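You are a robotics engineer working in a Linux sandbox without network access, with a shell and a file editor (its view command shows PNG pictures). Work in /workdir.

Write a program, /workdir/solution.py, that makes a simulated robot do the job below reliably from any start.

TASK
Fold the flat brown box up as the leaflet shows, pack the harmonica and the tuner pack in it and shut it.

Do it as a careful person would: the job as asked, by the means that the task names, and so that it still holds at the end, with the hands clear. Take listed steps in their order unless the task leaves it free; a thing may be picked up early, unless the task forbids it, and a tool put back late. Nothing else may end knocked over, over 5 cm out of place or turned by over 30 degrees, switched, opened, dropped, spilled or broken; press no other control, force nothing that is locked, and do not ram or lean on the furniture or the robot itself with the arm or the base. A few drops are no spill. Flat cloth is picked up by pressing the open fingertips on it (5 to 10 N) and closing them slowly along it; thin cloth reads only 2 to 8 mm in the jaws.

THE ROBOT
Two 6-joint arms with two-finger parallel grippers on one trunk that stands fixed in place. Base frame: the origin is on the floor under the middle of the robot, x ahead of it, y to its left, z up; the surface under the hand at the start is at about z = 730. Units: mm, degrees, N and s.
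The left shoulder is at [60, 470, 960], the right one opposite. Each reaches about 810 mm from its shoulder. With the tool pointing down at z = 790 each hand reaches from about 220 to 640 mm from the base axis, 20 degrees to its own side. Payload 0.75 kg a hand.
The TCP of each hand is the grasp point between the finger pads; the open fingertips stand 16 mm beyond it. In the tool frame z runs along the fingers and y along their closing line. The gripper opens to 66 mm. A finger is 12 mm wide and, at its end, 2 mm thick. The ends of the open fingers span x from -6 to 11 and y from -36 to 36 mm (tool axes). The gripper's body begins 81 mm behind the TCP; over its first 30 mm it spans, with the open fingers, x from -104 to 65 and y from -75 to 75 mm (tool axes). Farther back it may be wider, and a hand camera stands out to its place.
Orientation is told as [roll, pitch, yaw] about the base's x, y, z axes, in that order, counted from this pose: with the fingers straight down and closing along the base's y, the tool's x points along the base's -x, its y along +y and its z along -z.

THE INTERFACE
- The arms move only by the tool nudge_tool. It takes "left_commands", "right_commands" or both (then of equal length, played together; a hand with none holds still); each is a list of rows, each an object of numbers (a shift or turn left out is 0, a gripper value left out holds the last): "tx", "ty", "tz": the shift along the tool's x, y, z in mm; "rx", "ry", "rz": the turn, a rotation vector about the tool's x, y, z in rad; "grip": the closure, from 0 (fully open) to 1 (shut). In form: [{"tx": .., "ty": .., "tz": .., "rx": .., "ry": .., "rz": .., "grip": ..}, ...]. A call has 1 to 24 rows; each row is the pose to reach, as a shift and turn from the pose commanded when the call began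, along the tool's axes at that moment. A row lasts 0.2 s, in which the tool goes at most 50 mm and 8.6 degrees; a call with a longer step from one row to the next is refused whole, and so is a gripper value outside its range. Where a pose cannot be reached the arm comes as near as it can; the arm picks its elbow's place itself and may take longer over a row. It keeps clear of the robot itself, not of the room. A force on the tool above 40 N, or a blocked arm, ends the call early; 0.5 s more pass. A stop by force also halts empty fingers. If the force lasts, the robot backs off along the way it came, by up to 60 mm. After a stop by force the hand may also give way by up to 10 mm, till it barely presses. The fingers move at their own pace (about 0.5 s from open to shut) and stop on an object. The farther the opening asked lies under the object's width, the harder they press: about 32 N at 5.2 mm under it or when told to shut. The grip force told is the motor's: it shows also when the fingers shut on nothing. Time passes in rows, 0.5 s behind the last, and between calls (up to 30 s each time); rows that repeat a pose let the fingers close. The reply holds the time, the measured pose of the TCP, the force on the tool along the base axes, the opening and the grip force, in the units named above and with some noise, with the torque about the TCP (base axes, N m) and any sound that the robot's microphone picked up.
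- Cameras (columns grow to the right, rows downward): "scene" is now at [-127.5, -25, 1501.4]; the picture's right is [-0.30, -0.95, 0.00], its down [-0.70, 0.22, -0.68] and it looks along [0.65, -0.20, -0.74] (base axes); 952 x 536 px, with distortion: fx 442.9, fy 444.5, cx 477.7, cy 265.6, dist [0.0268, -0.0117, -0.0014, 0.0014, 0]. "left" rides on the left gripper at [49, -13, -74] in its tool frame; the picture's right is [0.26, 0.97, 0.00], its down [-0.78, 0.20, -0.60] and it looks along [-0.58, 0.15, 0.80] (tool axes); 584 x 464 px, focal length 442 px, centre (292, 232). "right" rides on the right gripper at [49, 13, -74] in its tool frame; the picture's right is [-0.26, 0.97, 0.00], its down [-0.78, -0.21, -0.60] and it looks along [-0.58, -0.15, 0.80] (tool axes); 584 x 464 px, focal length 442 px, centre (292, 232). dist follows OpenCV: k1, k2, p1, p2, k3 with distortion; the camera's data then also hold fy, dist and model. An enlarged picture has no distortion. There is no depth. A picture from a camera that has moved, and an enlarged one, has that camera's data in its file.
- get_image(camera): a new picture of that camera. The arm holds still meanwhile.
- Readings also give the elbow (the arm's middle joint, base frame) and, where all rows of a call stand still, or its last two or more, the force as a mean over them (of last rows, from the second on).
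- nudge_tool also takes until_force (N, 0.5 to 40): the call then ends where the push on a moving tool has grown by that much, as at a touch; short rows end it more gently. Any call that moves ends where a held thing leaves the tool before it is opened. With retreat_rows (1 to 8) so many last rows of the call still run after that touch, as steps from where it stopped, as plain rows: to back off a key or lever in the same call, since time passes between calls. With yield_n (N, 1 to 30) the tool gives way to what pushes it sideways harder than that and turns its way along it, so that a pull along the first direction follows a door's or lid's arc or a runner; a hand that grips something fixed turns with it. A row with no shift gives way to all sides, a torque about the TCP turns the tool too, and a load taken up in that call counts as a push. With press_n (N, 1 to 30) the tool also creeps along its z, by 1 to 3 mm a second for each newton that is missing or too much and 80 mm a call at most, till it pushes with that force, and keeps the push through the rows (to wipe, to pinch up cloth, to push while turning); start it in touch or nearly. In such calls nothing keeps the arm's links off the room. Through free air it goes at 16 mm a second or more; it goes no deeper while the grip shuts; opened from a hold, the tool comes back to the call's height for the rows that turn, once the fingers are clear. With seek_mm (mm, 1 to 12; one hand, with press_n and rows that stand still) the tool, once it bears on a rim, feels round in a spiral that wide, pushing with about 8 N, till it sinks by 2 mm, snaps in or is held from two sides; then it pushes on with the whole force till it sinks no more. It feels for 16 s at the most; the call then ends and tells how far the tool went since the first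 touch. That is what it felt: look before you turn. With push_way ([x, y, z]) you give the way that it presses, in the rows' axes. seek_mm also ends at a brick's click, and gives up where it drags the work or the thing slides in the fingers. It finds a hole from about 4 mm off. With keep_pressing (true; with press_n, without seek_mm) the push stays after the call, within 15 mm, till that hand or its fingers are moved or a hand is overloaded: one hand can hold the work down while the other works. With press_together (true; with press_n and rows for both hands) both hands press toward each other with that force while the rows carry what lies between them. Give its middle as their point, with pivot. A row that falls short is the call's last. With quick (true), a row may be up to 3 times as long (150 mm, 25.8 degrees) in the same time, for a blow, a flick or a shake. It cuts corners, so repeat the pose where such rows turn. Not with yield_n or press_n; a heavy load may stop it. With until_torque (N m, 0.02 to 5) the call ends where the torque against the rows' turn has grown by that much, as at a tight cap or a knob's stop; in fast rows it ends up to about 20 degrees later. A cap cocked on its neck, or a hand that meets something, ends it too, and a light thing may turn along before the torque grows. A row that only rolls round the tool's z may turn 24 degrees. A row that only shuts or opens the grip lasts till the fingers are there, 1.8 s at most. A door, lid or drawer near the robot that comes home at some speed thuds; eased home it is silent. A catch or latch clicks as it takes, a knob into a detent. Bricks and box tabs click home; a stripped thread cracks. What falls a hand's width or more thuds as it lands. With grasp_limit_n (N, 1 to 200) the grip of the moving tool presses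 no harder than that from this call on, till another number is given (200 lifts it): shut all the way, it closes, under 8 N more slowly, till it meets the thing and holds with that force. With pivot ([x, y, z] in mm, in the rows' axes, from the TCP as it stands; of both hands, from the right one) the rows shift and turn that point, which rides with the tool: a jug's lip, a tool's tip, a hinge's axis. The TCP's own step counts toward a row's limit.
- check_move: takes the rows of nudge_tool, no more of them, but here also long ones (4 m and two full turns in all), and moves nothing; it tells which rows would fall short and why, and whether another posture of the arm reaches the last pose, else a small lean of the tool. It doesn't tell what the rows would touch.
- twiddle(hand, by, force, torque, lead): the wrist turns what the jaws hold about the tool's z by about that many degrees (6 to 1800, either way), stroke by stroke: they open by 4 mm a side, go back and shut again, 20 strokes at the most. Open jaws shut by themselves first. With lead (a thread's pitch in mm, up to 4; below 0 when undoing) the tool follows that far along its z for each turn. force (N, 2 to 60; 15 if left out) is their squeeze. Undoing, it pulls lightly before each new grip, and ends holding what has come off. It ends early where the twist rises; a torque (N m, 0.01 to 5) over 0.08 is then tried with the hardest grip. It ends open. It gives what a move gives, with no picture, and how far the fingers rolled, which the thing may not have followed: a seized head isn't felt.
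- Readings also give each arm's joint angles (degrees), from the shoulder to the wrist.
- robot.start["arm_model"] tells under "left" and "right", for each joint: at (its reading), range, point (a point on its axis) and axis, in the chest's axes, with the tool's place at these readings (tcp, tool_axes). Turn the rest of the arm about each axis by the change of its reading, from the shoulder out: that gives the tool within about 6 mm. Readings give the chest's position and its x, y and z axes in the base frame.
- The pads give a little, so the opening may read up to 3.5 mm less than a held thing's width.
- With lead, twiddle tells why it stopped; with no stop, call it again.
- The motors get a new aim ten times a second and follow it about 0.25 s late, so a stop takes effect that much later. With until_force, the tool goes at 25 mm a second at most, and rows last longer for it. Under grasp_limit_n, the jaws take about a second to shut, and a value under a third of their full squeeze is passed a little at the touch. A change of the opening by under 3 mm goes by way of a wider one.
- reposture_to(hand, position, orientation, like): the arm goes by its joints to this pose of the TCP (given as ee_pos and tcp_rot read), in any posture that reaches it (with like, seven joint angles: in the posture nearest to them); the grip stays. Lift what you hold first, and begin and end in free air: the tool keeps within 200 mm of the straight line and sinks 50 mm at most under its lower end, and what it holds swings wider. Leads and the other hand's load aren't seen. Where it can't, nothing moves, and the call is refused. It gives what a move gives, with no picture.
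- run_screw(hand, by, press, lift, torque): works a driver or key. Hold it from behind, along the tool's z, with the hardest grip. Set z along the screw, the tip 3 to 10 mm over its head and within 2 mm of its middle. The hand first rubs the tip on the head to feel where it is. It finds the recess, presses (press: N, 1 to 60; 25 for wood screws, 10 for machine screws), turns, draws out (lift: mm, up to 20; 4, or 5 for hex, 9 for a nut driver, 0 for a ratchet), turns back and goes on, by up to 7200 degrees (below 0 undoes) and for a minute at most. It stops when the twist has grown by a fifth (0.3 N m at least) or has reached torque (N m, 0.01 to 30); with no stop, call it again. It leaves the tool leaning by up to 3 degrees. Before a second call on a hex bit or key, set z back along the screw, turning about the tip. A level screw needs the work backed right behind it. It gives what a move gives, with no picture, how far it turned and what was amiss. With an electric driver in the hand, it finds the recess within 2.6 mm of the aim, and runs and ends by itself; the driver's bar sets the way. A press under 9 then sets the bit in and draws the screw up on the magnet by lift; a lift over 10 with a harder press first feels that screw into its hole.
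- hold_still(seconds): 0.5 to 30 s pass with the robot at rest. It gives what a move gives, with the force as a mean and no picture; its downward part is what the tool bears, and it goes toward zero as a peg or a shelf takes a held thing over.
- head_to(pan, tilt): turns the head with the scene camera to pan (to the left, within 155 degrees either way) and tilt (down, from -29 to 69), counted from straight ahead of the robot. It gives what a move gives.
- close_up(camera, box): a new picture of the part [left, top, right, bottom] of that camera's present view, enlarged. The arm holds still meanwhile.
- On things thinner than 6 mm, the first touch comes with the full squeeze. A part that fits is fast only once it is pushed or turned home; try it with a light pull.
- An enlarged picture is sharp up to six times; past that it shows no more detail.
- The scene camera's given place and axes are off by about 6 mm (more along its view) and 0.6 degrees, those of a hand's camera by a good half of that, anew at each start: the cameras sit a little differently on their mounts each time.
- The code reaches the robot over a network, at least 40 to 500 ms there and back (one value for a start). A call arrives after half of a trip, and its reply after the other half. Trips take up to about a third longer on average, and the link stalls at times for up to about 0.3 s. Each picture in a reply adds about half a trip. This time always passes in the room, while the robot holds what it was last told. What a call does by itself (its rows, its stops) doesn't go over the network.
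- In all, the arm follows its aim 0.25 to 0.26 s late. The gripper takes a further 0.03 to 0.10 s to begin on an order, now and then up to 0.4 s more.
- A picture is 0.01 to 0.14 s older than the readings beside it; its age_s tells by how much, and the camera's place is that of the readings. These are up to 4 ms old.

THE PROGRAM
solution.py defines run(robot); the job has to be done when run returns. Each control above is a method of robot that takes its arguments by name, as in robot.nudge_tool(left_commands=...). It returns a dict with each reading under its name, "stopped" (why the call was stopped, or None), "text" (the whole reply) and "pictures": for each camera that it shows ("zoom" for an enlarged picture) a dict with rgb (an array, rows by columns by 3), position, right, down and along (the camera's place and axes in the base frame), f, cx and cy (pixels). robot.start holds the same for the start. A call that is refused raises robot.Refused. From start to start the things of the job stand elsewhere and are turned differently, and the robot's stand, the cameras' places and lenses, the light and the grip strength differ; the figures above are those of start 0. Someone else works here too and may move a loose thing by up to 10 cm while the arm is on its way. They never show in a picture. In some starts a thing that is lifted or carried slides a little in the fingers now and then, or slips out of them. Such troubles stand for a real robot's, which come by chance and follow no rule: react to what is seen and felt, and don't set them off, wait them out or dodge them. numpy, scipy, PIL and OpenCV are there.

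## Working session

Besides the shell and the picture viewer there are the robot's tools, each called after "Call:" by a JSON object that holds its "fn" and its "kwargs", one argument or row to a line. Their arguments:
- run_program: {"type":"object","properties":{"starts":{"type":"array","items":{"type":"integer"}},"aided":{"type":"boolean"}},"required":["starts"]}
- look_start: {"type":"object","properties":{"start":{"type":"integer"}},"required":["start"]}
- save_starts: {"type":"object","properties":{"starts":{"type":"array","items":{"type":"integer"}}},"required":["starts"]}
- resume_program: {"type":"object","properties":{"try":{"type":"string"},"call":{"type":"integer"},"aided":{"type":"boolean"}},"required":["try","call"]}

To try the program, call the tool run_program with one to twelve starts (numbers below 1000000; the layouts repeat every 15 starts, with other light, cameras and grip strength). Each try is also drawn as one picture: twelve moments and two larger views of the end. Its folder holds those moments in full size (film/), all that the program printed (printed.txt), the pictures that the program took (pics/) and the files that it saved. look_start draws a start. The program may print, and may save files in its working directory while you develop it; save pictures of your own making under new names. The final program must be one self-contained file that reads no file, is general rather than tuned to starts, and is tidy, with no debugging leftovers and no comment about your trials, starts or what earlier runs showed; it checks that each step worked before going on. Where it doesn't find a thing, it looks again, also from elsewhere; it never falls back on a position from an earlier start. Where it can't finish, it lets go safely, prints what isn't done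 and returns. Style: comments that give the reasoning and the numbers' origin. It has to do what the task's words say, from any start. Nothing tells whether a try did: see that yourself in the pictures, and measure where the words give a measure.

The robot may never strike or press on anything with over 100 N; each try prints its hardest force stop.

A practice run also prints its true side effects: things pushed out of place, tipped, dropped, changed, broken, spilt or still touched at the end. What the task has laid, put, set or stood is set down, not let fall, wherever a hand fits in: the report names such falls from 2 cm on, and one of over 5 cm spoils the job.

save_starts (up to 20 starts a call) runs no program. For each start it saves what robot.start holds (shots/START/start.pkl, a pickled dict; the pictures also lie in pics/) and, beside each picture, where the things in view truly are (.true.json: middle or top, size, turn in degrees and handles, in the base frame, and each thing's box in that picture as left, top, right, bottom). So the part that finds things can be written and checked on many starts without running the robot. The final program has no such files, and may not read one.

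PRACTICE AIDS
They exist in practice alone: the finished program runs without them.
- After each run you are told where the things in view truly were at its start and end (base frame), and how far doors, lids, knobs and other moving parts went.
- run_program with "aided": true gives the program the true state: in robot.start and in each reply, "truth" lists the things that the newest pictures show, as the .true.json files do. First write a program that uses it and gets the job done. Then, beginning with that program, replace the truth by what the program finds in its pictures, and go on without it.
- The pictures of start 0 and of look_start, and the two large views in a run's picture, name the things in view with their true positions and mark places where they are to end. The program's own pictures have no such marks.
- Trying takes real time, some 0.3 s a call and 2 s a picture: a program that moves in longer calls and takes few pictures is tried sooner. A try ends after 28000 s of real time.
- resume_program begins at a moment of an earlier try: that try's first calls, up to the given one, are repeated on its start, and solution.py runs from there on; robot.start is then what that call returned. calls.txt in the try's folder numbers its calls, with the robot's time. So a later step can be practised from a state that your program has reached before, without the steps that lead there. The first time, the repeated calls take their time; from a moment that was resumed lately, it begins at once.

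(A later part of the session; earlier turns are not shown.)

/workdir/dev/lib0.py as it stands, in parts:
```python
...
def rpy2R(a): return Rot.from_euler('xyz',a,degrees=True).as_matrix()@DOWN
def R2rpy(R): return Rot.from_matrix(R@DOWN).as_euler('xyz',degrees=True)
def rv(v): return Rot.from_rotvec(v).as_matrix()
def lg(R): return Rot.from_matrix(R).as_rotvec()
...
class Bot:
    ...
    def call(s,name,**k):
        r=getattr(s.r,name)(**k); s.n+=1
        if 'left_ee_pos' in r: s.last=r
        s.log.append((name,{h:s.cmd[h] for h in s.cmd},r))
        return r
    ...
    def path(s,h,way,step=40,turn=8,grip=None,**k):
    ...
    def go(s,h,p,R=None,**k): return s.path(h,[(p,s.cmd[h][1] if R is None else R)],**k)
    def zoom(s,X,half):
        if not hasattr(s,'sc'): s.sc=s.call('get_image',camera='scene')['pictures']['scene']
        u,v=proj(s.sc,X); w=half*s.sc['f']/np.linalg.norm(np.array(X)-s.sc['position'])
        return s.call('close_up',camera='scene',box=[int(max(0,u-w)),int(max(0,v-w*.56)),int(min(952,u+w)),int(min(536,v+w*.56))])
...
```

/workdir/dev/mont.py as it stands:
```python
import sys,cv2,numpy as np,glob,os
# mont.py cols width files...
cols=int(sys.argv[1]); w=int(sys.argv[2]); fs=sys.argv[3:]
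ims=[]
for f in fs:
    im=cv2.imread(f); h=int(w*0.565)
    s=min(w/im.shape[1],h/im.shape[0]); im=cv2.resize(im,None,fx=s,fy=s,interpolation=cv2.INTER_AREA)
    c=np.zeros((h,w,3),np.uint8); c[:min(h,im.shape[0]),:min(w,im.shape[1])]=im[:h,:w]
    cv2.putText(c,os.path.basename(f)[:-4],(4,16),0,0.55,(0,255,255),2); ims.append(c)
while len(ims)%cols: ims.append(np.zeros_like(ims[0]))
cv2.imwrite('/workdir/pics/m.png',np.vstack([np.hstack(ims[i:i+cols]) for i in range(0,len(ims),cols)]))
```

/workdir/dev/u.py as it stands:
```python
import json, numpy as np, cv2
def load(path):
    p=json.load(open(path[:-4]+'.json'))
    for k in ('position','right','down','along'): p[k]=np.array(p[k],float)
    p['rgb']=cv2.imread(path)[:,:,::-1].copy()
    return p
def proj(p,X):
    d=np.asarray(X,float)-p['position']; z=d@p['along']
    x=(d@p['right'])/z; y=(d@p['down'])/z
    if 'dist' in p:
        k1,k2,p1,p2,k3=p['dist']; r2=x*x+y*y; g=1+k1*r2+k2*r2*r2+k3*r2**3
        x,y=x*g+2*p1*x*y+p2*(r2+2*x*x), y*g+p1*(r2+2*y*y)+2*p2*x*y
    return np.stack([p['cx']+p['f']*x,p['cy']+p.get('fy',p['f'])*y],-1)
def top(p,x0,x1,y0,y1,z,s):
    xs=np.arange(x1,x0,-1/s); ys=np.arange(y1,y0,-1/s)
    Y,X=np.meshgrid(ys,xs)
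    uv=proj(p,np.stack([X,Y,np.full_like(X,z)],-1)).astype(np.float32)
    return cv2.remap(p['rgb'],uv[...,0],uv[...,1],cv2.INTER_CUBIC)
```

View /workdir/pics/m.png

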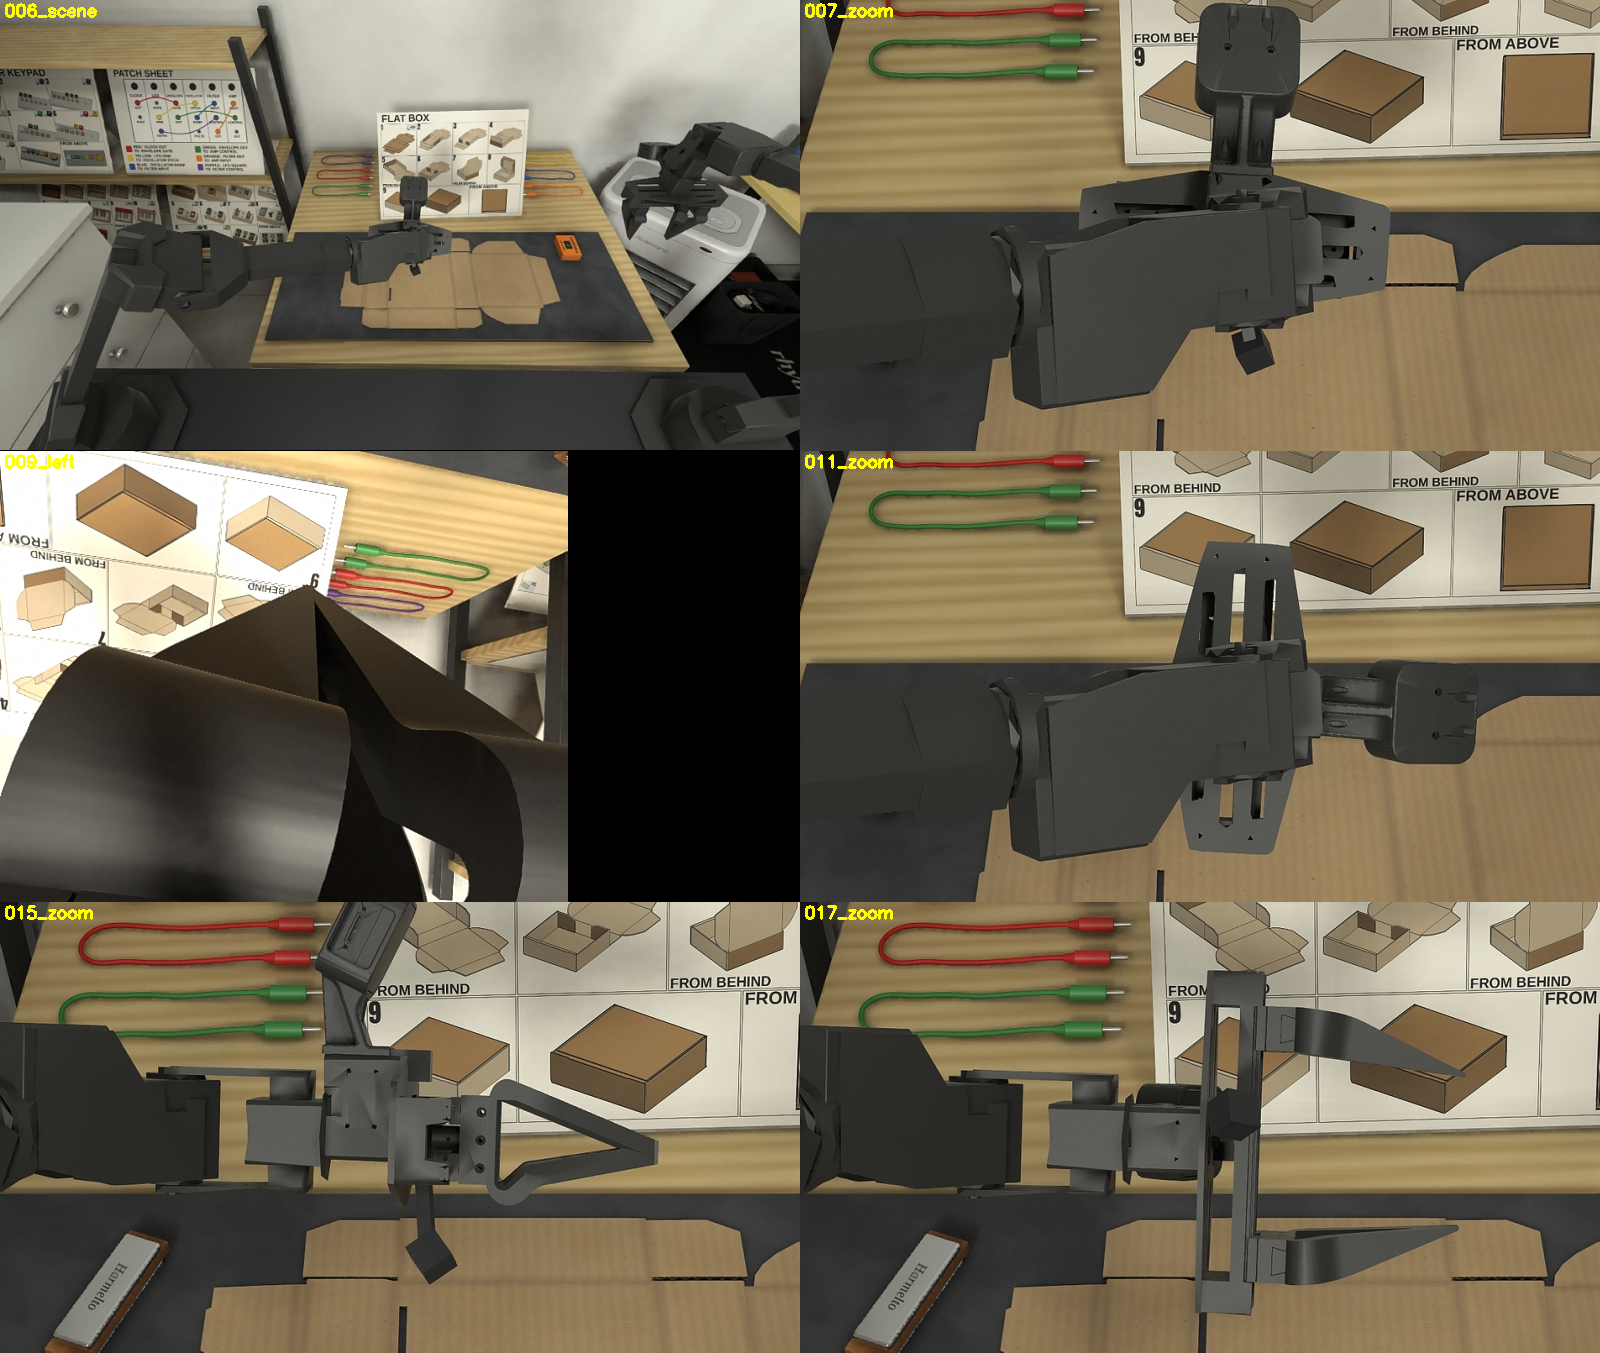

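```bash
cd /workdir; cat > dev/kin.py <<'E'
SIDE={'left':1,'right':-1}
def _r(i,a):
    c,s=np.cos(a),np.sin(a); M=np.eye(3); j,k=(i+1)%3,(i+2)%3
    M[j,j]=M[k,k]=c; M[k,j]=s; M[j,k]=-s; return M
TOOL=np.array([[0,0,1.],[0,1,0],[-1,0,0]])
def fk(h,q,full=False):
    s=-SIDE[h]; q=np.radians(q); p=np.array([60.1,470.*SIDE[h]-.1,960.]); R=np.eye(3); P=[];A=[]
    for i,a,sg,off in ((2,q[0],s,(0,0,0)),(1,q[1],1,(60,0,300)),(1,q[2]-np.pi/2,1,(300,0,0)),(0,q[3],s,(0,0,0)),(1,q[4],1,(0,0,0)),(0,q[5],s,(199.8,0,0))):
        P.append(p);A.append(R[:,i]*sg); R=R@_r(i,a*sg); p=p+R@np.array(off,float)
    R=R@TOOL
    return (p,R,np.array(P),np.array(A)) if full else (p,R)
def ik(h,p,R,flip=False):
    s=-SIDE[h]; w=np.asarray(p)-199.8*R[:,2]-[60.1,470.*SIDE[h]-.1,960.]
    a1=np.arctan2(w[1],w[0]); r=np.hypot(w[0],w[1]); d=np.hypot(r,w[2]); L=np.hypot(60,300)
    if d>L+300-1e-6: return None
    up=np.arctan2(r,w[2])-np.arccos((L*L+d*d-9e4)/(2*L*d)); bend=np.pi-np.arccos((L*L+9e4-d*d)/(2*L*300))
    q2=up-np.arctan2(60,300); q3=up+bend-q2
    M=(_r(2,a1)@_r(1,q2+q3-np.pi/2)).T@R@TOOL.T
    q5=np.arccos(np.clip(M[0,0],-1,1)); q4=np.arctan2(M[1,0],-M[2,0]); q6=np.arctan2(M[0,1],M[0,2])
    if flip: q5=-q5; q4-=np.pi*np.sign(q4); q6-=np.pi*np.sign(q6)
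    return np.degrees([s*a1,q2,q3,s*q4,q5,s*q6])
def joints(r,h): return np.delete(np.array(r[h+'_joint angles'],float),2)
E
cat > /tmp/t.py <<'E'
exec(open('dev/lib0.py').read()); exec(open('dev/kin.py').read())
for s in range(0,15,4):
    d=pickle.load(open(f'shots/{s}/start.pkl','rb'))
    for h in SIDE:
        q=joints(d,h); p,R=fk(h,q)
        Rm=rpy2R(d[h+'_tcp_rot']); c=d['pictures'][h]
        print(p-d[h+'_ee_pos'],R2rpy(R)-d[h+'_tcp_rot'],ik(h,d[h+'_ee_pos'],Rm)-q, Rm.T@(c['position']-d[h+'_ee_pos']), ['%.4f'%x for x in np.r_[Rm.T@c['right'],Rm.T@c['along']]],c['f'],c.get('dist'),c['cx'],c['cy'],d['chest position'])
print(ik('left',[400.3, -60.3, 1003.4],rpy2R([-90.1, 44.7, -0.2])))
E
python3 /tmp/t.py
cat > dev/e2.py <<'E'
def run(robot):
    b=Bot(robot); rng=np.random.default_rng(1)
    B=[t for t in robot.start['truth'] if t['name']=='flat brown box'][0]; c=np.array(B['centre'])
    b.call('head_to',pan=0,tilt=50)
    data=[]
    for h,o in (('left','right'),('right','left')):
        b.go(o,[300,420*SIDE[o],1050],rpy2R([0,0,0]))
        k=0
        while k<22:
            yaw=rng.uniform(-130,130); R=rv(np.r_[rng.uniform(-.7,.7,2),0])@rpy2R([0,0,yaw])
            look=R@[-.45,.1*SIDE[h],.89]
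            if look[2]>-.6: continue
            tgt=c+[rng.uniform(-110,110),rng.uniform(-200,120),0]
            z=rng.uniform(860,920); cam=tgt+look*(z+60-739)/look[2]
            p=cam-R@[49,0,-74]; q=ik(h,p,R)
            if q is None or p[0]<290 or p[0]>560 or q[4]>120 or q[4]<25 or abs(q[5])>160 or abs(q[3])>80 or q[1]>65 or q[2]<20 or p[2]<820: continue
            q0=joints(b.last,h)
            b.path(h,[fk(h,q0+(q-q0)*t) for t in (.25,.5,.75,1)]); 
            r=b.call('get_image',camera=h); k+=1
            data.append((h,b.cmd[h],r))
    b.go(h,[300,420*SIDE[h],1050],rpy2R([0,0,0]))
    r=b.zoom(c+[0,-70,0],330); data.append(('scene',None,r))
    pickle.dump((B,data),open('cal.pkl','wb'))
    print(max(np.linalg.norm(np.array(r[h+'_ee_pos'])-cm[0]) for h,cm,r in data[:-1]))
E
cat dev/lib0.py dev/kin.py dev/e2.py > solution.py
```

```text
[-0.1 -0.4 -0.6] [ 0.1  0.1 -0.1] [-0.  -0.1  0.1 -0.  -0.1  0.1] [ 48.6 -12.5 -74.7] ['0.2555', '0.9668', '0.0002', '-0.5773', '0.1524', '0.8021'] 441.9 None 292.0 232.0 [0.1, -0.1, 960.0]
[ 0.6  0.2 -0.2] [ 0.   0.1 -0. ] [ 0.1 -0.2  0.2 -0.1 -0.1  0.1] [ 48.3  12.6 -73.6] ['-0.2567', '0.9665', '-0.0005', '-0.5777', '-0.1530', '0.8019'] 441.9 None 292.0 232.0 [0.1, -0.1, 960.0]
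[-0.  -0.3 -0.3] [-0.   0.1 -0.1] [-0.  -0.1  0.1 -0.1 -0.1  0.1] [ 48.6 -12.6 -74.6] ['0.2549', '0.9669', '-0.0013', '-0.5758', '0.1528', '0.8032'] 441.9 None 292.0 232.0 [-0.0, -0.1, 960.0]
[ 0.6  0.5 -0.2] [-0.   0.1 -0. ] [ 0.  -0.2  0.2 -0.  -0.1  0. ] [ 48.6  12.9 -73.6] ['-0.2570', '0.9665', '-0.0005', '-0.5758', '-0.1527', '0.8031'] 441.9 None 292.0 232.0 [-0.0, -0.1, 960.0]
[-0.2 -0.7 -0.2] [0.  0.1 0. ] [-0.  -0.1  0.2 -0.1 -0.1 -0.1] [ 49.  -13.1 -74.7] ['0.2570', '0.9664', '0.0019', '-0.5781', '0.1521', '0.8018'] 441.9 None 292.0 232.0 [-0.0, -0.1, 960.0]
[ 0.3  0.2 -0.2] [-0.1  0.1  0.1] [ 0.  -0.1  0.2 -0.  -0.1  0.1] [ 48.1  13.  -73.6] ['-0.2554', '0.9668', '0.0010', '-0.5780', '-0.1536', '0.8014'] 441.9 None 292.0 232.0 [-0.0, -0.1, 960.0]
[ 0.3 -0.2  0.1] [-0.1  0.1  0. ] [ 0.1 -0.1  0.1 -0.1 -0.1  0.1] [ 48.7 -12.4 -74.8] ['0.2570', '0.9663', '-0.0017', '-0.5757', '0.1547', '0.8030'] 441.9 None 292.0 232.0 [0.1, -0.1, 960.0]
[0.7 0.3 0.5] [ 0.  -0.1 -0. ] [ 0.  -0.1  0.2  0.  -0.   0. ] [ 48.6  13.  -73.4] ['-0.2550', '0.9669', '-0.0017', '-0.5765', '-0.1507', '0.8032'] 441.9 None 292.0 232.0 [0.1, -0.1, 960.0]
[ 44.1  35.8  87.6 118.1  54.6   2.2]
```

Call:
{"fn": "run_program", "kwargs": {
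  "starts": [0,4],
  "aided": true
}}

```text
start 0: the program crashed; ended at 147 s after 98 calls; force stops 0; side effects: none; picture: runs/004_start0/film.png
truly, at the start (base frame, mm): flat brown box middle [451.0, -34.0, 739.0], turned -180.0 degrees; harmonica middle [517.0, 221.0, 748.0], turned 159.0 degrees; flat brown box inside top [451.0, -36.0, 741.0], turned -180.0 degrees; tuner pack middle [549.0, -430.0, 749.0], turned 180.0 degrees; flat brown box right lid wing middle [350.0, -249.0, 739.0], turned to 0.0 degrees (shut 90.0, open 0.0); flat brown box right back ear middle [339.0, -142.0, 739.0], turned to 0.0 degrees (shut 90.0, open 0.0); flat brown box lid middle [452.0, -245.0, 739.0], turned to 0.0 degrees (shut 90.0, open 0.0); flat brown box back wall middle [452.0, -142.0, 739.0], turned to -0.0 degrees (shut 90.0, open 0.0); black work board middle [452.0, -112.0, 734.0], turned -90.0 degrees; flat brown box right side middle [338.0, -34.0, 739.0], turned to -0.0 degrees (shut 90.0, open 0.0); flat brown box lid flap middle [453.0, -344.0, 739.0], turned to 0.0 degrees (shut 90.0, open 0.0); flat brown box left lid wing middle [555.0, -248.0, 739.0], turned to 0.0 degrees (shut 90.0, open 0.0); flat brown box left back ear middle [565.0, -141.0, 739.0], turned to 0.0 degrees (shut 90.0, open 0.0); flat brown box right front ear middle [338.0, 73.0, 739.0], turned to -0.0 degrees (shut 90.0, open 0.0); flat brown box left side middle [564.0, -33.0, 739.0], turned to -0.0 degrees (shut 90.0, open 0.0); flat brown box front wall middle [451.0, 74.0, 739.0], turned to -0.0 degrees (shut 90.0, open 0.0)
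truly, at the end (base frame, mm): flat brown box middle [451.0, -34.0, 739.0], turned -180.0 degrees; harmonica middle [517.0, 221.0, 748.0], turned 159.0 degrees; flat brown box inside top [451.0, -36.0, 741.0], turned -180.0 degrees; tuner pack middle [549.0, -430.0, 749.0], turned 180.0 degrees; flat brown box lid flap middle [453.0, -344.0, 739.0], turned to 0.0 degrees (shut 90.0, open 0.0); flat brown box right lid wing middle [350.0, -249.0, 739.0], turned to 0.0 degrees (shut 90.0, open 0.0); flat brown box lid middle [452.0, -245.0, 739.0], turned to 0.0 degrees (shut 90.0, open 0.0); flat brown box right back ear middle [339.0, -142.0, 739.0], turned to 0.0 degrees (shut 90.0, open 0.0); flat brown box left lid wing middle [555.0, -248.0, 739.0], turned to 0.0 degrees (shut 90.0, open 0.0); flat brown box back wall middle [452.0, -142.0, 739.0], turned to -0.0 degrees (shut 90.0, open 0.0)
truly, parts that move: flat brown box right lid wing turns from 90 (shut) to 0 (open) degrees: 0 at the start, 0 to 0 on the way, 0 at the end; flat brown box right back ear turns from 90 (shut) to 0 (open) degrees: 0 at the start, 0 to 0 on the way, 0 at the end; flat brown box lid turns from 90 (shut) to 0 (open) degrees: 0 at the start, 0 to 0 on the way, 0 at the end; flat brown box back wall turns from 90 (shut) to 0 (open) degrees: -0 at the start, -0 to -0 on the way, -0 at the end; flat brown box right side turns from 90 (shut) to 0 (open) degrees: -0 at the start, -0 to -0 on the way, -0 at the end; flat brown box lid flap turns from 90 (shut) to 0 (open) degrees: 0 at the start, 0 to 0 on the way, 0 at the end; flat brown box left lid wing turns from 90 (shut) to 0 (open) degrees: 0 at the start, 0 to 0 on the way, 0 at the end; flat brown box left back ear turns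 from 90 (shut) to 0 (open) degrees: 0 at the start, 0 to 0 on the way, 0 at the end
Traceback (most recent call last):
  File "solution.py", line 103, in run
    print(max(np.linalg.norm(np.array(r[h+'_ee_pos'])-cm[0]) for h,cm,r in data[:-1]))
          ~~~^^^^^^^^^^^^^^^^^^^^^^^^^^^^^^^^^^^^^^^^^^^^^^^^^^^^^^^^^^^^^^^^^^^^^^^^
  File "solution.py", line 103, in <genexpr>
    print(max(np.linalg.norm(np.array(r[h+'_ee_pos'])-cm[0]) for h,cm,r in data[:-1]))
                                      ~^^^^^^^^^^^^^
KeyError: 'left_ee_pos'

start 4: the program crashed; ended at 146 s after 98 calls; force stops 0; side effects: none; picture: runs/004_start4/film.png
truly, at the start (base frame, mm): flat brown box middle [430.0, 57.0, 739.0], turned 179.0 degrees; harmonica middle [332.0, 355.0, 748.0], turned 129.0 degrees; flat brown box inside top [430.0, 55.0, 741.0], turned 179.0 degrees; tuner pack middle [339.0, -334.0, 749.0], turned 82.0 degrees; flat brown box inner wall middle [433.0, 225.0, 739.0], turned to -0.0 degrees (shut 90.0, open 0.0); flat brown box wall top middle [432.0, 195.0, 739.0], turned to -0.0 degrees (shut 90.0, open 0.0); flat brown box front wall middle [432.0, 165.0, 739.0], turned to -0.0 degrees (shut 90.0, open 0.0); flat brown box right front ear middle [319.0, 166.0, 739.0], turned to -0.0 degrees (shut 90.0, open 0.0); flat brown box right lid wing middle [324.0, -156.0, 739.0], turned to 0.0 degrees (shut 90.0, open 0.0); flat brown box left front ear middle [545.0, 163.0, 739.0], turned to -0.0 degrees (shut 90.0, open 0.0); flat brown box right back ear middle [315.0, -49.0, 739.0], turned to 0.0 degrees (shut 90.0, open 0.0); flat brown box right side middle [317.0, 59.0, 739.0], turned to -0.0 degrees (shut 90.0, open 0.0); flat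 brown box lid middle [426.0, -154.0, 739.0], turned to 0.0 degrees (shut 90.0, open 0.0); flat brown box back wall middle [428.0, -51.0, 739.0], turned to -0.0 degrees (shut 90.0, open 0.0); flat brown box lid flap middle [424.0, -253.0, 739.0], turned to 0.0 degrees (shut 90.0, open 0.0); black work board middle [428.0, -21.0, 734.0], turned -91.0 degrees
truly, at the end (base frame, mm): flat brown box middle [430.0, 57.0, 739.0], turned 179.0 degrees; harmonica middle [332.0, 355.0, 748.0], turned 129.0 degrees; flat brown box inside top [430.0, 55.0, 741.0], turned 179.0 degrees; tuner pack middle [339.0, -334.0, 749.0], turned 82.0 degrees; flat brown box lid flap middle [424.0, -253.0, 739.0], turned to 0.0 degrees (shut 90.0, open 0.0); flat brown box inner wall middle [433.0, 225.0, 739.0], turned to -0.0 degrees (shut 90.0, open 0.0); flat brown box right front ear middle [319.0, 166.0, 739.0], turned to -0.0 degrees (shut 90.0, open 0.0); flat brown box wall top middle [432.0, 195.0, 739.0], turned to -0.0 degrees (shut 90.0, open 0.0); flat brown box right lid wing middle [324.0, -156.0, 739.0], turned to 0.0 degrees (shut 90.0, open 0.0); flat brown box front wall middle [432.0, 165.0, 739.0], turned to -0.0 degrees (shut 90.0, open 0.0); flat brown box lid middle [426.0, -154.0, 739.0], turned to 0.0 degrees (shut 90.0, open 0.0)
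truly, parts that move: flat brown box inner wall turns from 90 (shut) to 0 (open) degrees: -0 at the start, -0 to -0 on the way, -0 at the end; flat brown box wall top turns from 90 (shut) to 0 (open) degrees: -0 at the start, -0 to -0 on the way, -0 at the end; flat brown box front wall turns from 90 (shut) to 0 (open) degrees: -0 at the start, -0 to -0 on the way, -0 at the end; flat brown box right front ear turns from 90 (shut) to 0 (open) degrees: -0 at the start, -0 to -0 on the way, -0 at the end; flat brown box right lid wing turns from 90 (shut) to 0 (open) degrees: 0 at the start, 0 to 0 on the way, 0 at the end; flat brown box left front ear turns from 90 (shut) to 0 (open) degrees: -0 at the start, -0 to -0 on the way, -0 at the end; flat brown box right back ear turns from 90 (shut) to 0 (open) degrees: 0 at the start, 0 to 0 on the way, 0 at the end; flat brown box right side turns from 90 (shut) to 0 (open) degrees: -0 at the start, -0 to -0 on the way, -0 at the end
Traceback (most recent call last):
  File "solution.py", line 103, in run
    print(max(np.linalg.norm(np.array(r[h+'_ee_pos'])-cm[0]) for h,cm,r in data[:-1]))
          ~~~^^^^^^^^^^^^^^^^^^^^^^^^^^^^^^^^^^^^^^^^^^^^^^^^^^^^^^^^^^^^^^^^^^^^^^^^
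  File "solution.py", line 103, in <genexpr>
    print(max(np.linalg.norm(np.array(r[h+'_ee_pos'])-cm[0]) for h,cm,r in data[:-1]))
                                      ~^^^^^^^^^^^^^
KeyError: 'left_ee_pos'
```

```bash
cd /workdir; python3 dev/mont.py 4 440 $(ls runs/004_start0/pics/*left.png | sed -n 2,9p) $(ls runs/004_start4/pics/*right.png | sed -n 2,9p); python3 - <<'E'
import pickle
B,d=pickle.load(open('/workdir/runs/004_start0/cal.pkl','rb'))
print(d[0][2].keys(), d[0][2]['text'])
E
```

```text
dict_keys(['stopped', 'text', 'taken', 'truth', 'pictures']) taken
```

View /workdir/pics/m.png

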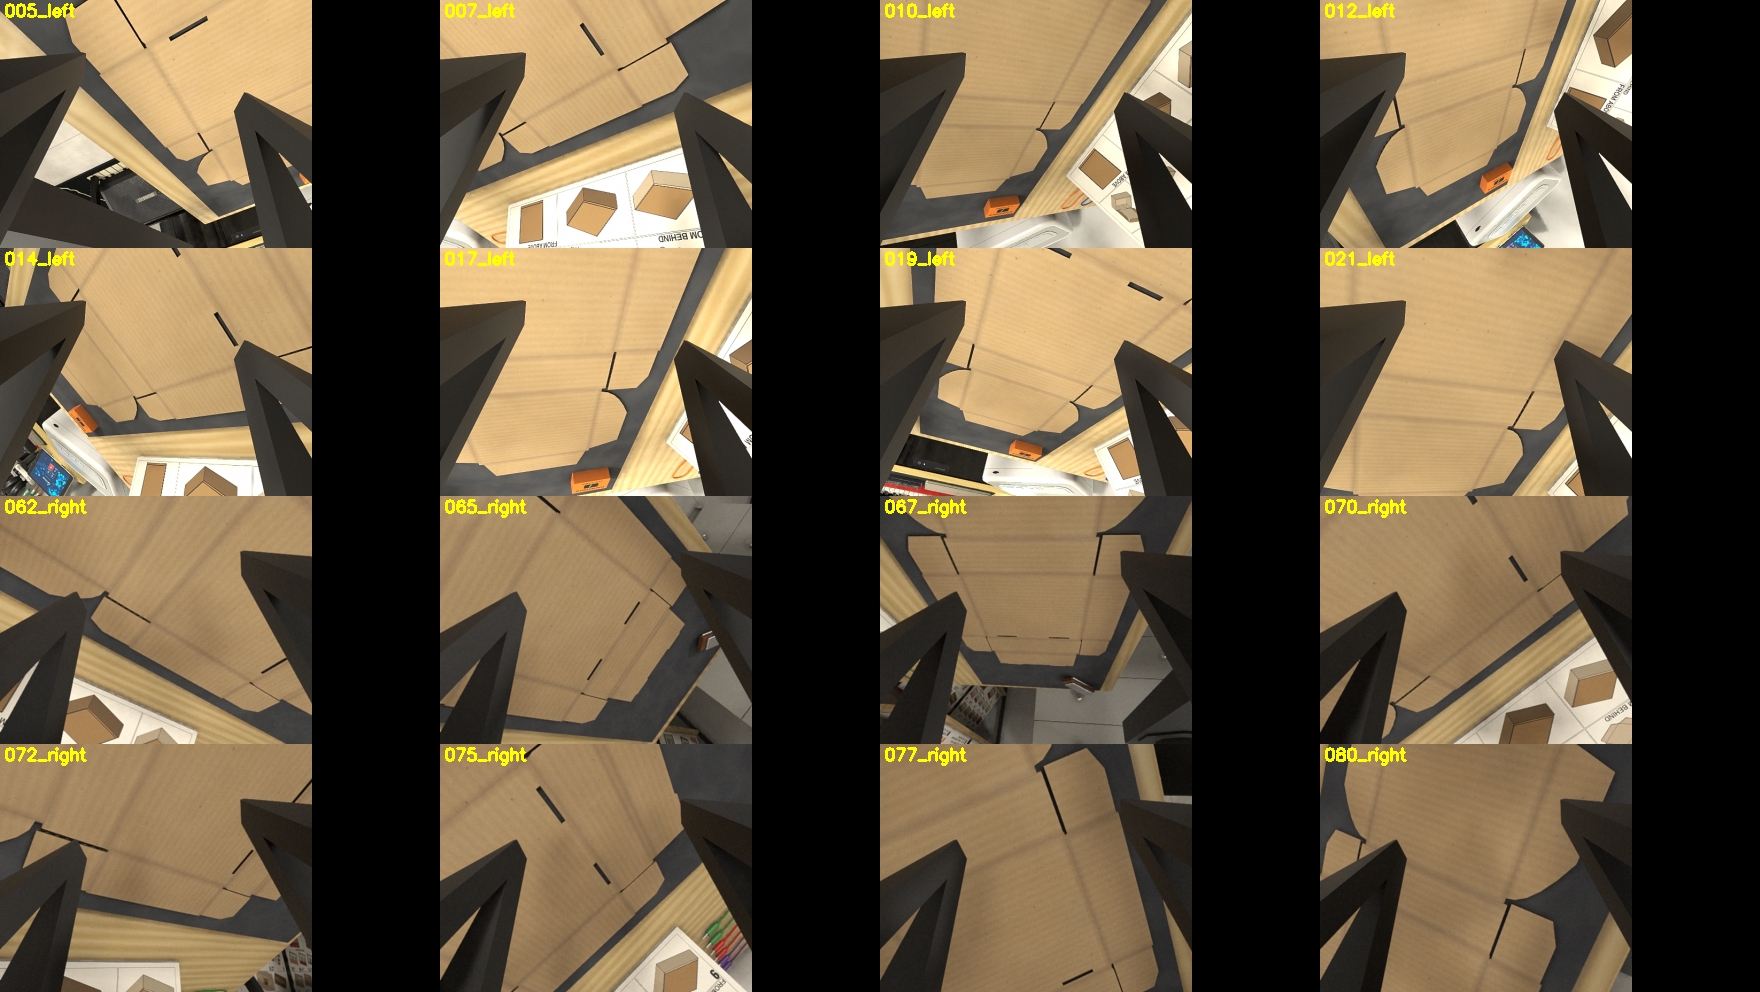

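```bash
cd /workdir; cat > dev/vis.py <<'E'
from scipy.optimize import least_squares
from scipy.ndimage import map_coordinates
HALF=[(0,192),(30.3,192),(32,195),(63.8,195),(65.5,192),(81,192),(83.8,141),(83.8,134.6),(87.8,134.6),(87.8,85),(86.5,78.5),(89.6,78.5),(89.6,137.6),(127.5,137.6),(137.6,117.8),(137.6,78.3),(139.3,78.3),
      (139.3,-78.3),(137.6,-78.3),(137.6,-118.3),(127.5,-138),(89.6,-138),(89.6,-78.5),(86.4,-78.5),(86.4,-135),(82.2,-135),(82.2,-141),(90.7,-143),(100,-150),(109,-160),(118,-173),(127,-190.3),(127,-263.8),(82.2,-281),(82.2,-287.8),(77,-287.8),(66,-332.3),(0,-332.3)]
OUTLINE=np.array(HALF+[(-x,y) for x,y in HALF[-2:0:-1]],float)
SLOTS=[np.array([(a,72.5),(b,72.5),(b,77),(a,77)],float) for a,b in((29.2,66),(-66,-29.2))]
def samples(polys,step=3.,margin=1.5):
    P=[];N=[];I=[];k=0
    for poly in polys:
        for a,b in zip(poly,np.roll(poly,-1,0)):
            L=np.linalg.norm(b-a); k+=1
            if L<4: continue
            t=(b-a)/L
            for d in np.linspace(margin,L-margin,max(1,int(L/step))): P.append(a+t*d);N.append((-t[1],t[0]));I.append(k-1)
    return np.array(P),np.array(N),np.array(I)
EP,EN,EI=samples([OUTLINE]+SLOTS)
def camR(p): 
    U,_,V=np.linalg.svd(np.stack([p['right'],p['down'],p['along']],1)); return U@V
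def pix(p,C,R,X):
    d=(X-C)@R; z=np.maximum(d[...,2],1)
    return np.stack([p['cx']+p['f']*d[...,0]/z,p['cy']+p.get('fy',p['f'])*d[...,1]/z],-1)
def cardness(rgb):
    a=rgb.astype(np.float32); return a[...,0]-.5*a[...,2]
def at(im,uv): return map_coordinates(im,[uv[...,1]-.5,uv[...,0]-.5],order=1,mode='nearest')
FINGERS={'left':[[(0,95),(168,90),(168,150),(10,464),(0,464)],[(428,190),(455,162),(584,245),(584,464),(490,464)]]}
FINGERS['right']=[[(584-u,v) for u,v in f] for f in FINGERS['left']]
def freemask(p,cam):
    m=np.ones(p['rgb'].shape[:2],np.uint8)
    for f in FINGERS.get(cam,[]): cv2.fillPoly(m,[np.array(f,np.int32)],0)
    m[[0,-1]]=0; m[:,[0,-1]]=0
    return cv2.erode(m,np.ones((13,13),np.uint8)).astype(np.float32)
def find_edges(im,mask,uv,n,reach):
    d=np.arange(-reach,reach+.01,.5); S=uv[:,None]+d[None,:,None]*n[:,None]
    g=at(im,S-n[:,None])-at(im,S+n[:,None]); g=g*(at(mask,S)>.5)
    k=np.argmax(g*(1-.5*(d/reach)**2),1); i=np.arange(len(k)); kk=np.clip(k,1,len(d)-2)
    a,b,c=g[i,kk-1],g[i,kk],g[i,kk+1]
    off=d[kk]+.5*np.clip(.5*(a-c)/np.minimum(a-2*b+c,-1e-6),-1,1)
    ok=(b>.15*np.percentile(im,75))&(k==kk)&(at(mask,uv)>.5)
    return uv+off[:,None]*n,ok
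def normals(p,C,R,X,N):
    uv=pix(p,C,R,X); T=np.cross(N,[0,0,1.]); t=pix(p,C,R,X+T*.5)-uv
    n=np.stack([-t[:,1],t[:,0]],1); n/=np.linalg.norm(n,axis=1)[:,None]+1e-9
    return uv,n*np.sign(((pix(p,C,R,X+N*.5)-uv)*n).sum(1))[:,None]
def fit_cam(p,cam,X,N,C,R,search=70,prior=(15,.1)):
    im=cv2.GaussianBlur(cardness(p['rgb']),(0,0),.8); mask=freemask(p,cam)
    if search:
        b=cv2.GaussianBlur(im,(0,0),4); gx=cv2.Sobel(b,cv2.CV_32F,1,0)*mask; gy=cv2.Sobel(b,cv2.CV_32F,0,1)*mask
        best=(-1,)
        for roll in (-.06,-.03,0,.03,.06):
          for a in np.arange(-search,search+1,6)/p['f']:
            for c in np.arange(-search,search+1,6)/p['f']:
                R1=R@rv([a,c,roll]); uv,n=normals(p,C,R1,X[::3],N[::3]); u=np.clip(uv[:,0].astype(int),0,im.shape[1]-1); v=np.clip(uv[:,1].astype(int),0,im.shape[0]-1)
                sc=-(gx[v,u]*n[:,0]+gy[v,u]*n[:,1]).sum()
                if sc>best[0]: best=(sc,R1)
        R=best[1]
    C0,R0=C,R; x=np.zeros(6)
    for reach in (16,12,8,5,3,2):
        C,R=C0+x[:3],R0@rv(x[3:]); uv,n=normals(p,C,R,X,N); e,ok=find_edges(im,mask,uv,n,reach)
        f=lambda x:np.r_[((pix(p,C0+x[:3],R0@rv(x[3:]),X[ok])-e[ok])*n[ok]).sum(1),x[:3]/prior[0],x[3:]/prior[1]]
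        s=least_squares(f,x,loss='cauchy',f_scale=max(.5,reach/5),x_scale=[1,1,1,.004,.004,.004]); x=s.x
    vis=at(mask,uv)>.5
    return C0+x[:3],R0@rv(x[3:]),dict(ok=ok,e=e,n=n,res=s.fun[:-6],frac=ok.sum()/max(1,vis.sum()),J=s.jac)
E
cat > dev/fitcal.py <<'E'
import sys
for f in('lib0','kin','vis'): exec(open(f'/workdir/dev/{f}.py').read())
run=sys.argv[1]
B,data=pickle.load(open(run+'/cal.pkl','rb'))
Rb=rv([0,0,np.radians(B['yaw']+180)]); c=np.r_[B['centre'][:2],741]
X=np.c_[EP,0*EP[:,0]]@Rb.T+c; N=np.c_[EN,0*EP[:,0]]@Rb.T
out=[]
for i,(h,cmd,r) in enumerate(data):
    p=list(r['pictures'].values())[0]; C0,R0=p['position'],camR(p)
    C,R,inf=fit_cam(p,h,X,N,C0,R0)
    sd=np.sqrt(np.diag(np.linalg.inv(inf['J'].T@inf['J'])))*.5
    print(i,h,C-C0,np.degrees(lg(R@R0.T)),'n',inf['ok'].sum(),'frac %.2f rms %.2f'%(inf['frac'],np.std(inf['res'])),'sd',sd[:3].max().round(1))
    out.append((h,cmd,{k:v for k,v in p.items() if k!='rgb'},C,R,inf))
pickle.dump((B,out),open(run+'/fit.pkl','wb'))
E
time python3 dev/fitcal.py runs/004_start0; python3 dev/fitcal.py runs/004_start4 | awk 'NR%3==0'
```

```text
0 left [ 0.1 -3.3 -4.4] [ 2.1 -0.5 -3.7] n 275 frac 1.00 rms 0.26 sd 0.4
1 left [ 0.1 -4.5 -4.9] [ 2.3 -0.7 -3. ] n 239 frac 1.00 rms 0.24 sd 0.5
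2 left [ 2.4 -2.2 -4.3] [ 2.7 -1.4 -2.8] n 258 frac 1.00 rms 0.22 sd 0.9
3 left [ 2.4 -2.9 -2.7] [ 2.8 -1.9 -2.4] n 305 frac 1.00 rms 0.30 sd 0.3
4 left [-1.  -4.4 -3.6] [ 1.5 -0.9 -3.6] n 276 frac 1.00 rms 0.22 sd 0.3
5 left [-2.5 -2.2 -3.9] [ 2.7 -0.8 -2.2] n 250 frac 1.00 rms 0.26 sd 0.4
6 left [ 0.3 -3.4 -3.9] [ 2.1 -0.9 -3.6] n 332 frac 1.00 rms 0.26 sd 0.2
7 left [-2.   0.1 -7.9] [ 3.1 -0.4 -2.3] n 146 frac 1.00 rms 0.28 sd 0.6
8 left [ 2.8  1.  -5.6] [ 3.  -0.9 -2.4] n 217 frac 1.00 rms 0.23 sd 0.5
9 left [-1.  -0.7 -5.4] [ 2.3 -1.5 -2.4] n 258 frac 1.00 rms 0.38 sd 0.3
10 left [ 3.  -3.3 -2.6] [ 2.8 -1.5 -2.8] n 388 frac 1.00 rms 0.32 sd 0.2
11 left [ 1.4 -2.8 -1.9] [ 2.6 -0.6 -2.8] n 171 frac 1.00 rms 0.30 sd 0.5
12 left [ 0.  -5.  -4.8] [ 2.3 -0.6 -3.8] n 383 frac 1.00 rms 0.23 sd 0.2
13 left [ 0.2 -3.6 -3.7] [ 2.8 -1.1 -2.9] n 299 frac 1.00 rms 0.28 sd 0.3
14 left [ 0.2 -2.6 -5.2] [ 1.9 -1.  -3.4] n 253 frac 1.00 rms 0.28 sd 0.3
15 left [-0.6 -2.8 -3.1] [ 2.2 -0.7 -3. ] n 361 frac 1.00 rms 0.27 sd 0.2
16 left [ 0.7  0.1 -9.2] [ 1.9 -1.5 -4.1] n 108 frac 1.00 rms 0.17 sd 2.0
17 left [ 1.9 -1.7 -7.8] [ 3.2 -1.8 -2.7] n 294 frac 1.00 rms 0.27 sd 0.3
18 left [ 0.9 -2.5 -3.4] [ 2.6 -0.9 -2.8] n 355 frac 1.00 rms 0.30 sd 0.2
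19 left [ 1.8 -3.1 -5.1] [ 2.8 -0.8 -3.8] n 162 frac 1.00 rms 0.25 sd 0.5
20 left [-0.2 -3.4 -4.5] [ 1.7 -0.9 -3.3] n 204 frac 1.00 rms 0.27 sd 0.3
21 left [ 3.5 -3.1 -1.9] [ 2.8 -1.6 -2.7] n 441 frac 1.00 rms 0.30 sd 0.2
22 right [-4.4 12.3  0.4] [-1.9 -0.3 -0.5] n 136 frac 0.99 rms 0.44 sd 0.6
23 right [-7.3  6.8  2.7] [-1.2  0.  -0.1] n 257 frac 0.99 rms 0.35 sd 0.4
24 right [ 1.5  4.6 -4.5] [-0.7 -0.3 -0.7] n 136 frac 1.00 rms 0.49 sd 0.7
25 right [-6.8  8.5 -1.6] [ 0.1 -0.5 -0.5] n 308 frac 0.99 rms 0.36 sd 0.4
26 right [ 2.8 -0.4  2.6] [ 0.8 -0.5 -0. ] n 133 frac 0.99 rms 0.48 sd 0.5
27 right [7.8 4.  1.4] [-0.6  0.9 -1. ] n 97 frac 0.97 rms 0.34 sd 2.0
28 right [5.2 6.8 3.3] [ 0.4 -0.2 -0.3] n 104 frac 0.97 rms 0.44 sd 2.1
29 right [-4.3  9.4  1.6] [-1.3  0.2 -0.1] n 376 frac 0.90 rms 0.40 sd 0.3
30 right [-7.8  8.1 -0.4] [-1.1 -0.  -0.3] n 394 frac 0.94 rms 0.42 sd 0.3
31 right [ 3.7  2.  -4.9] [-0.6  0.2 -0.4] n 114 frac 0.97 rms 0.48 sd 0.5
32 right [ 2.5 -2.4 -1.9] [-0.1 -0.7 -0.5] n 179 frac 0.99 rms 0.51 sd 0.4
33 right [3.2 8.9 4.6] [0.5 0.3 0.2] n 312 frac 0.88 rms 0.41 sd 0.3
34 right [-0.1 10.7  2.1] [-0.4  0.1 -0.5] n 163 frac 0.88 rms 0.34 sd 0.5
35 right [ 4.8 11.8  3.6] [-1.6  2.1 -1.1] n 180 frac 1.00 rms 0.47 sd 4.4
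36 right [0.3 8.1 2.7] [-0.6  0.6  0.4] n 257 frac 0.88 rms 0.33 sd 0.4
37 right [3.7 0.5 5.9] [ 1.2 -0.3  0.1] n 281 frac 0.94 rms 0.39 sd 0.4
38 right [ 3.6  1.9 -2. ] [-0.1 -0.  -0.2] n 181 frac 1.00 rms 0.47 sd 1.2
39 right [7.9 2.5 4.9] [-0.3  2.3  0. ] n 101 frac 1.00 rms 0.47 sd 3.9
40 right [ 4.1  7.3 -0.7] [-0.7  0.2 -0.1] n 99 frac 0.96 rms 0.38 sd 0.9
41 right [-1.8  9.8  1.4] [-1.6  0.5 -0.1] n 386 frac 0.94 rms 0.39 sd 0.3
42 right [-11.5  10.8   5.9] [-2.2 -2.   0. ] n 150 frac 1.00 rms 0.46 sd 5.9
43 right [-9.9  5.8 -1. ] [ 0.  -1.3 -0.4] n 107 frac 0.99 rms 0.29 sd 1.8
44 scene [ 4.9  8.5 -0.3] [ 0.3 -0.   0.2] n 725 frac 1.00 rms 0.31 sd 0.5
2 left [-5.8  6.4  1.3] [-4.3  0.4  2.9] n 179 frac 1.00 rms 0.20 sd 1.0
5 left [-0.4 -5.8 -1.1] [-4.4  2.2  1.2] n 163 frac 1.00 rms 0.29 sd 2.4
8 left [ -3.8 -10.6  -4.7] [-4.7  1.2  2.5] n 228 frac 1.00 rms 0.23 sd 1.3
11 left [ 2.3 -7.7 -0.9] [-2.6 -0.8  4.6] n 320 frac 0.98 rms 0.25 sd 0.3
14 left [ -0.3 -13.7  19.7] [-7.2 -2.9  1.5] n 205 frac 0.98 rms 0.36 sd 0.3
17 left [-4.9 -8.7 -5.8] [-4.5  0.6  2.7] n 212 frac 0.99 rms 0.34 sd 0.7
20 left [-3.   5.4  0.6] [-4.6  1.3  2.7] n 174 frac 0.95 rms 0.19 sd 0.6
23 right [ 3.8 -0.  -4.7] [-0.6  0.7  0.6] n 304 frac 0.99 rms 0.28 sd 0.4
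26 right [ 4.9 -0.8 -5.3] [-0.6  0.7  0.5] n 174 frac 0.99 rms 0.42 sd 0.4
29 right [ 8.7 -2.3 -2.3] [-1.1  0.5 -0.2] n 164 frac 1.00 rms 0.47 sd 0.4
32 right [ 0.9 -2.6 -9.3] [-1.3  0.9  0.6] n 293 frac 1.00 rms 0.29 sd 0.3
35 right [ 4.7 -2.8 -6.8] [-1.3  0.1  0.1] n 130 frac 0.99 rms 0.50 sd 0.4
38 right [ 4.7  1.8 -4.5] [-1.   0.9  0.4] n 410 frac 0.98 rms 0.39 sd 0.3
41 right [ 5.9 -2.7 -6.5] [-1.1  0.3  0.3] n 174 frac 1.00 rms 0.36 sd 0.5
44 scene [ 3.8  0.4 -4.1] [ 0.4 -0.1  0.9] n 726 frac 1.00 rms 0.31 sd 0.5
real	0m15.343s
user	0m15.301s
sys	0m0.164s
```

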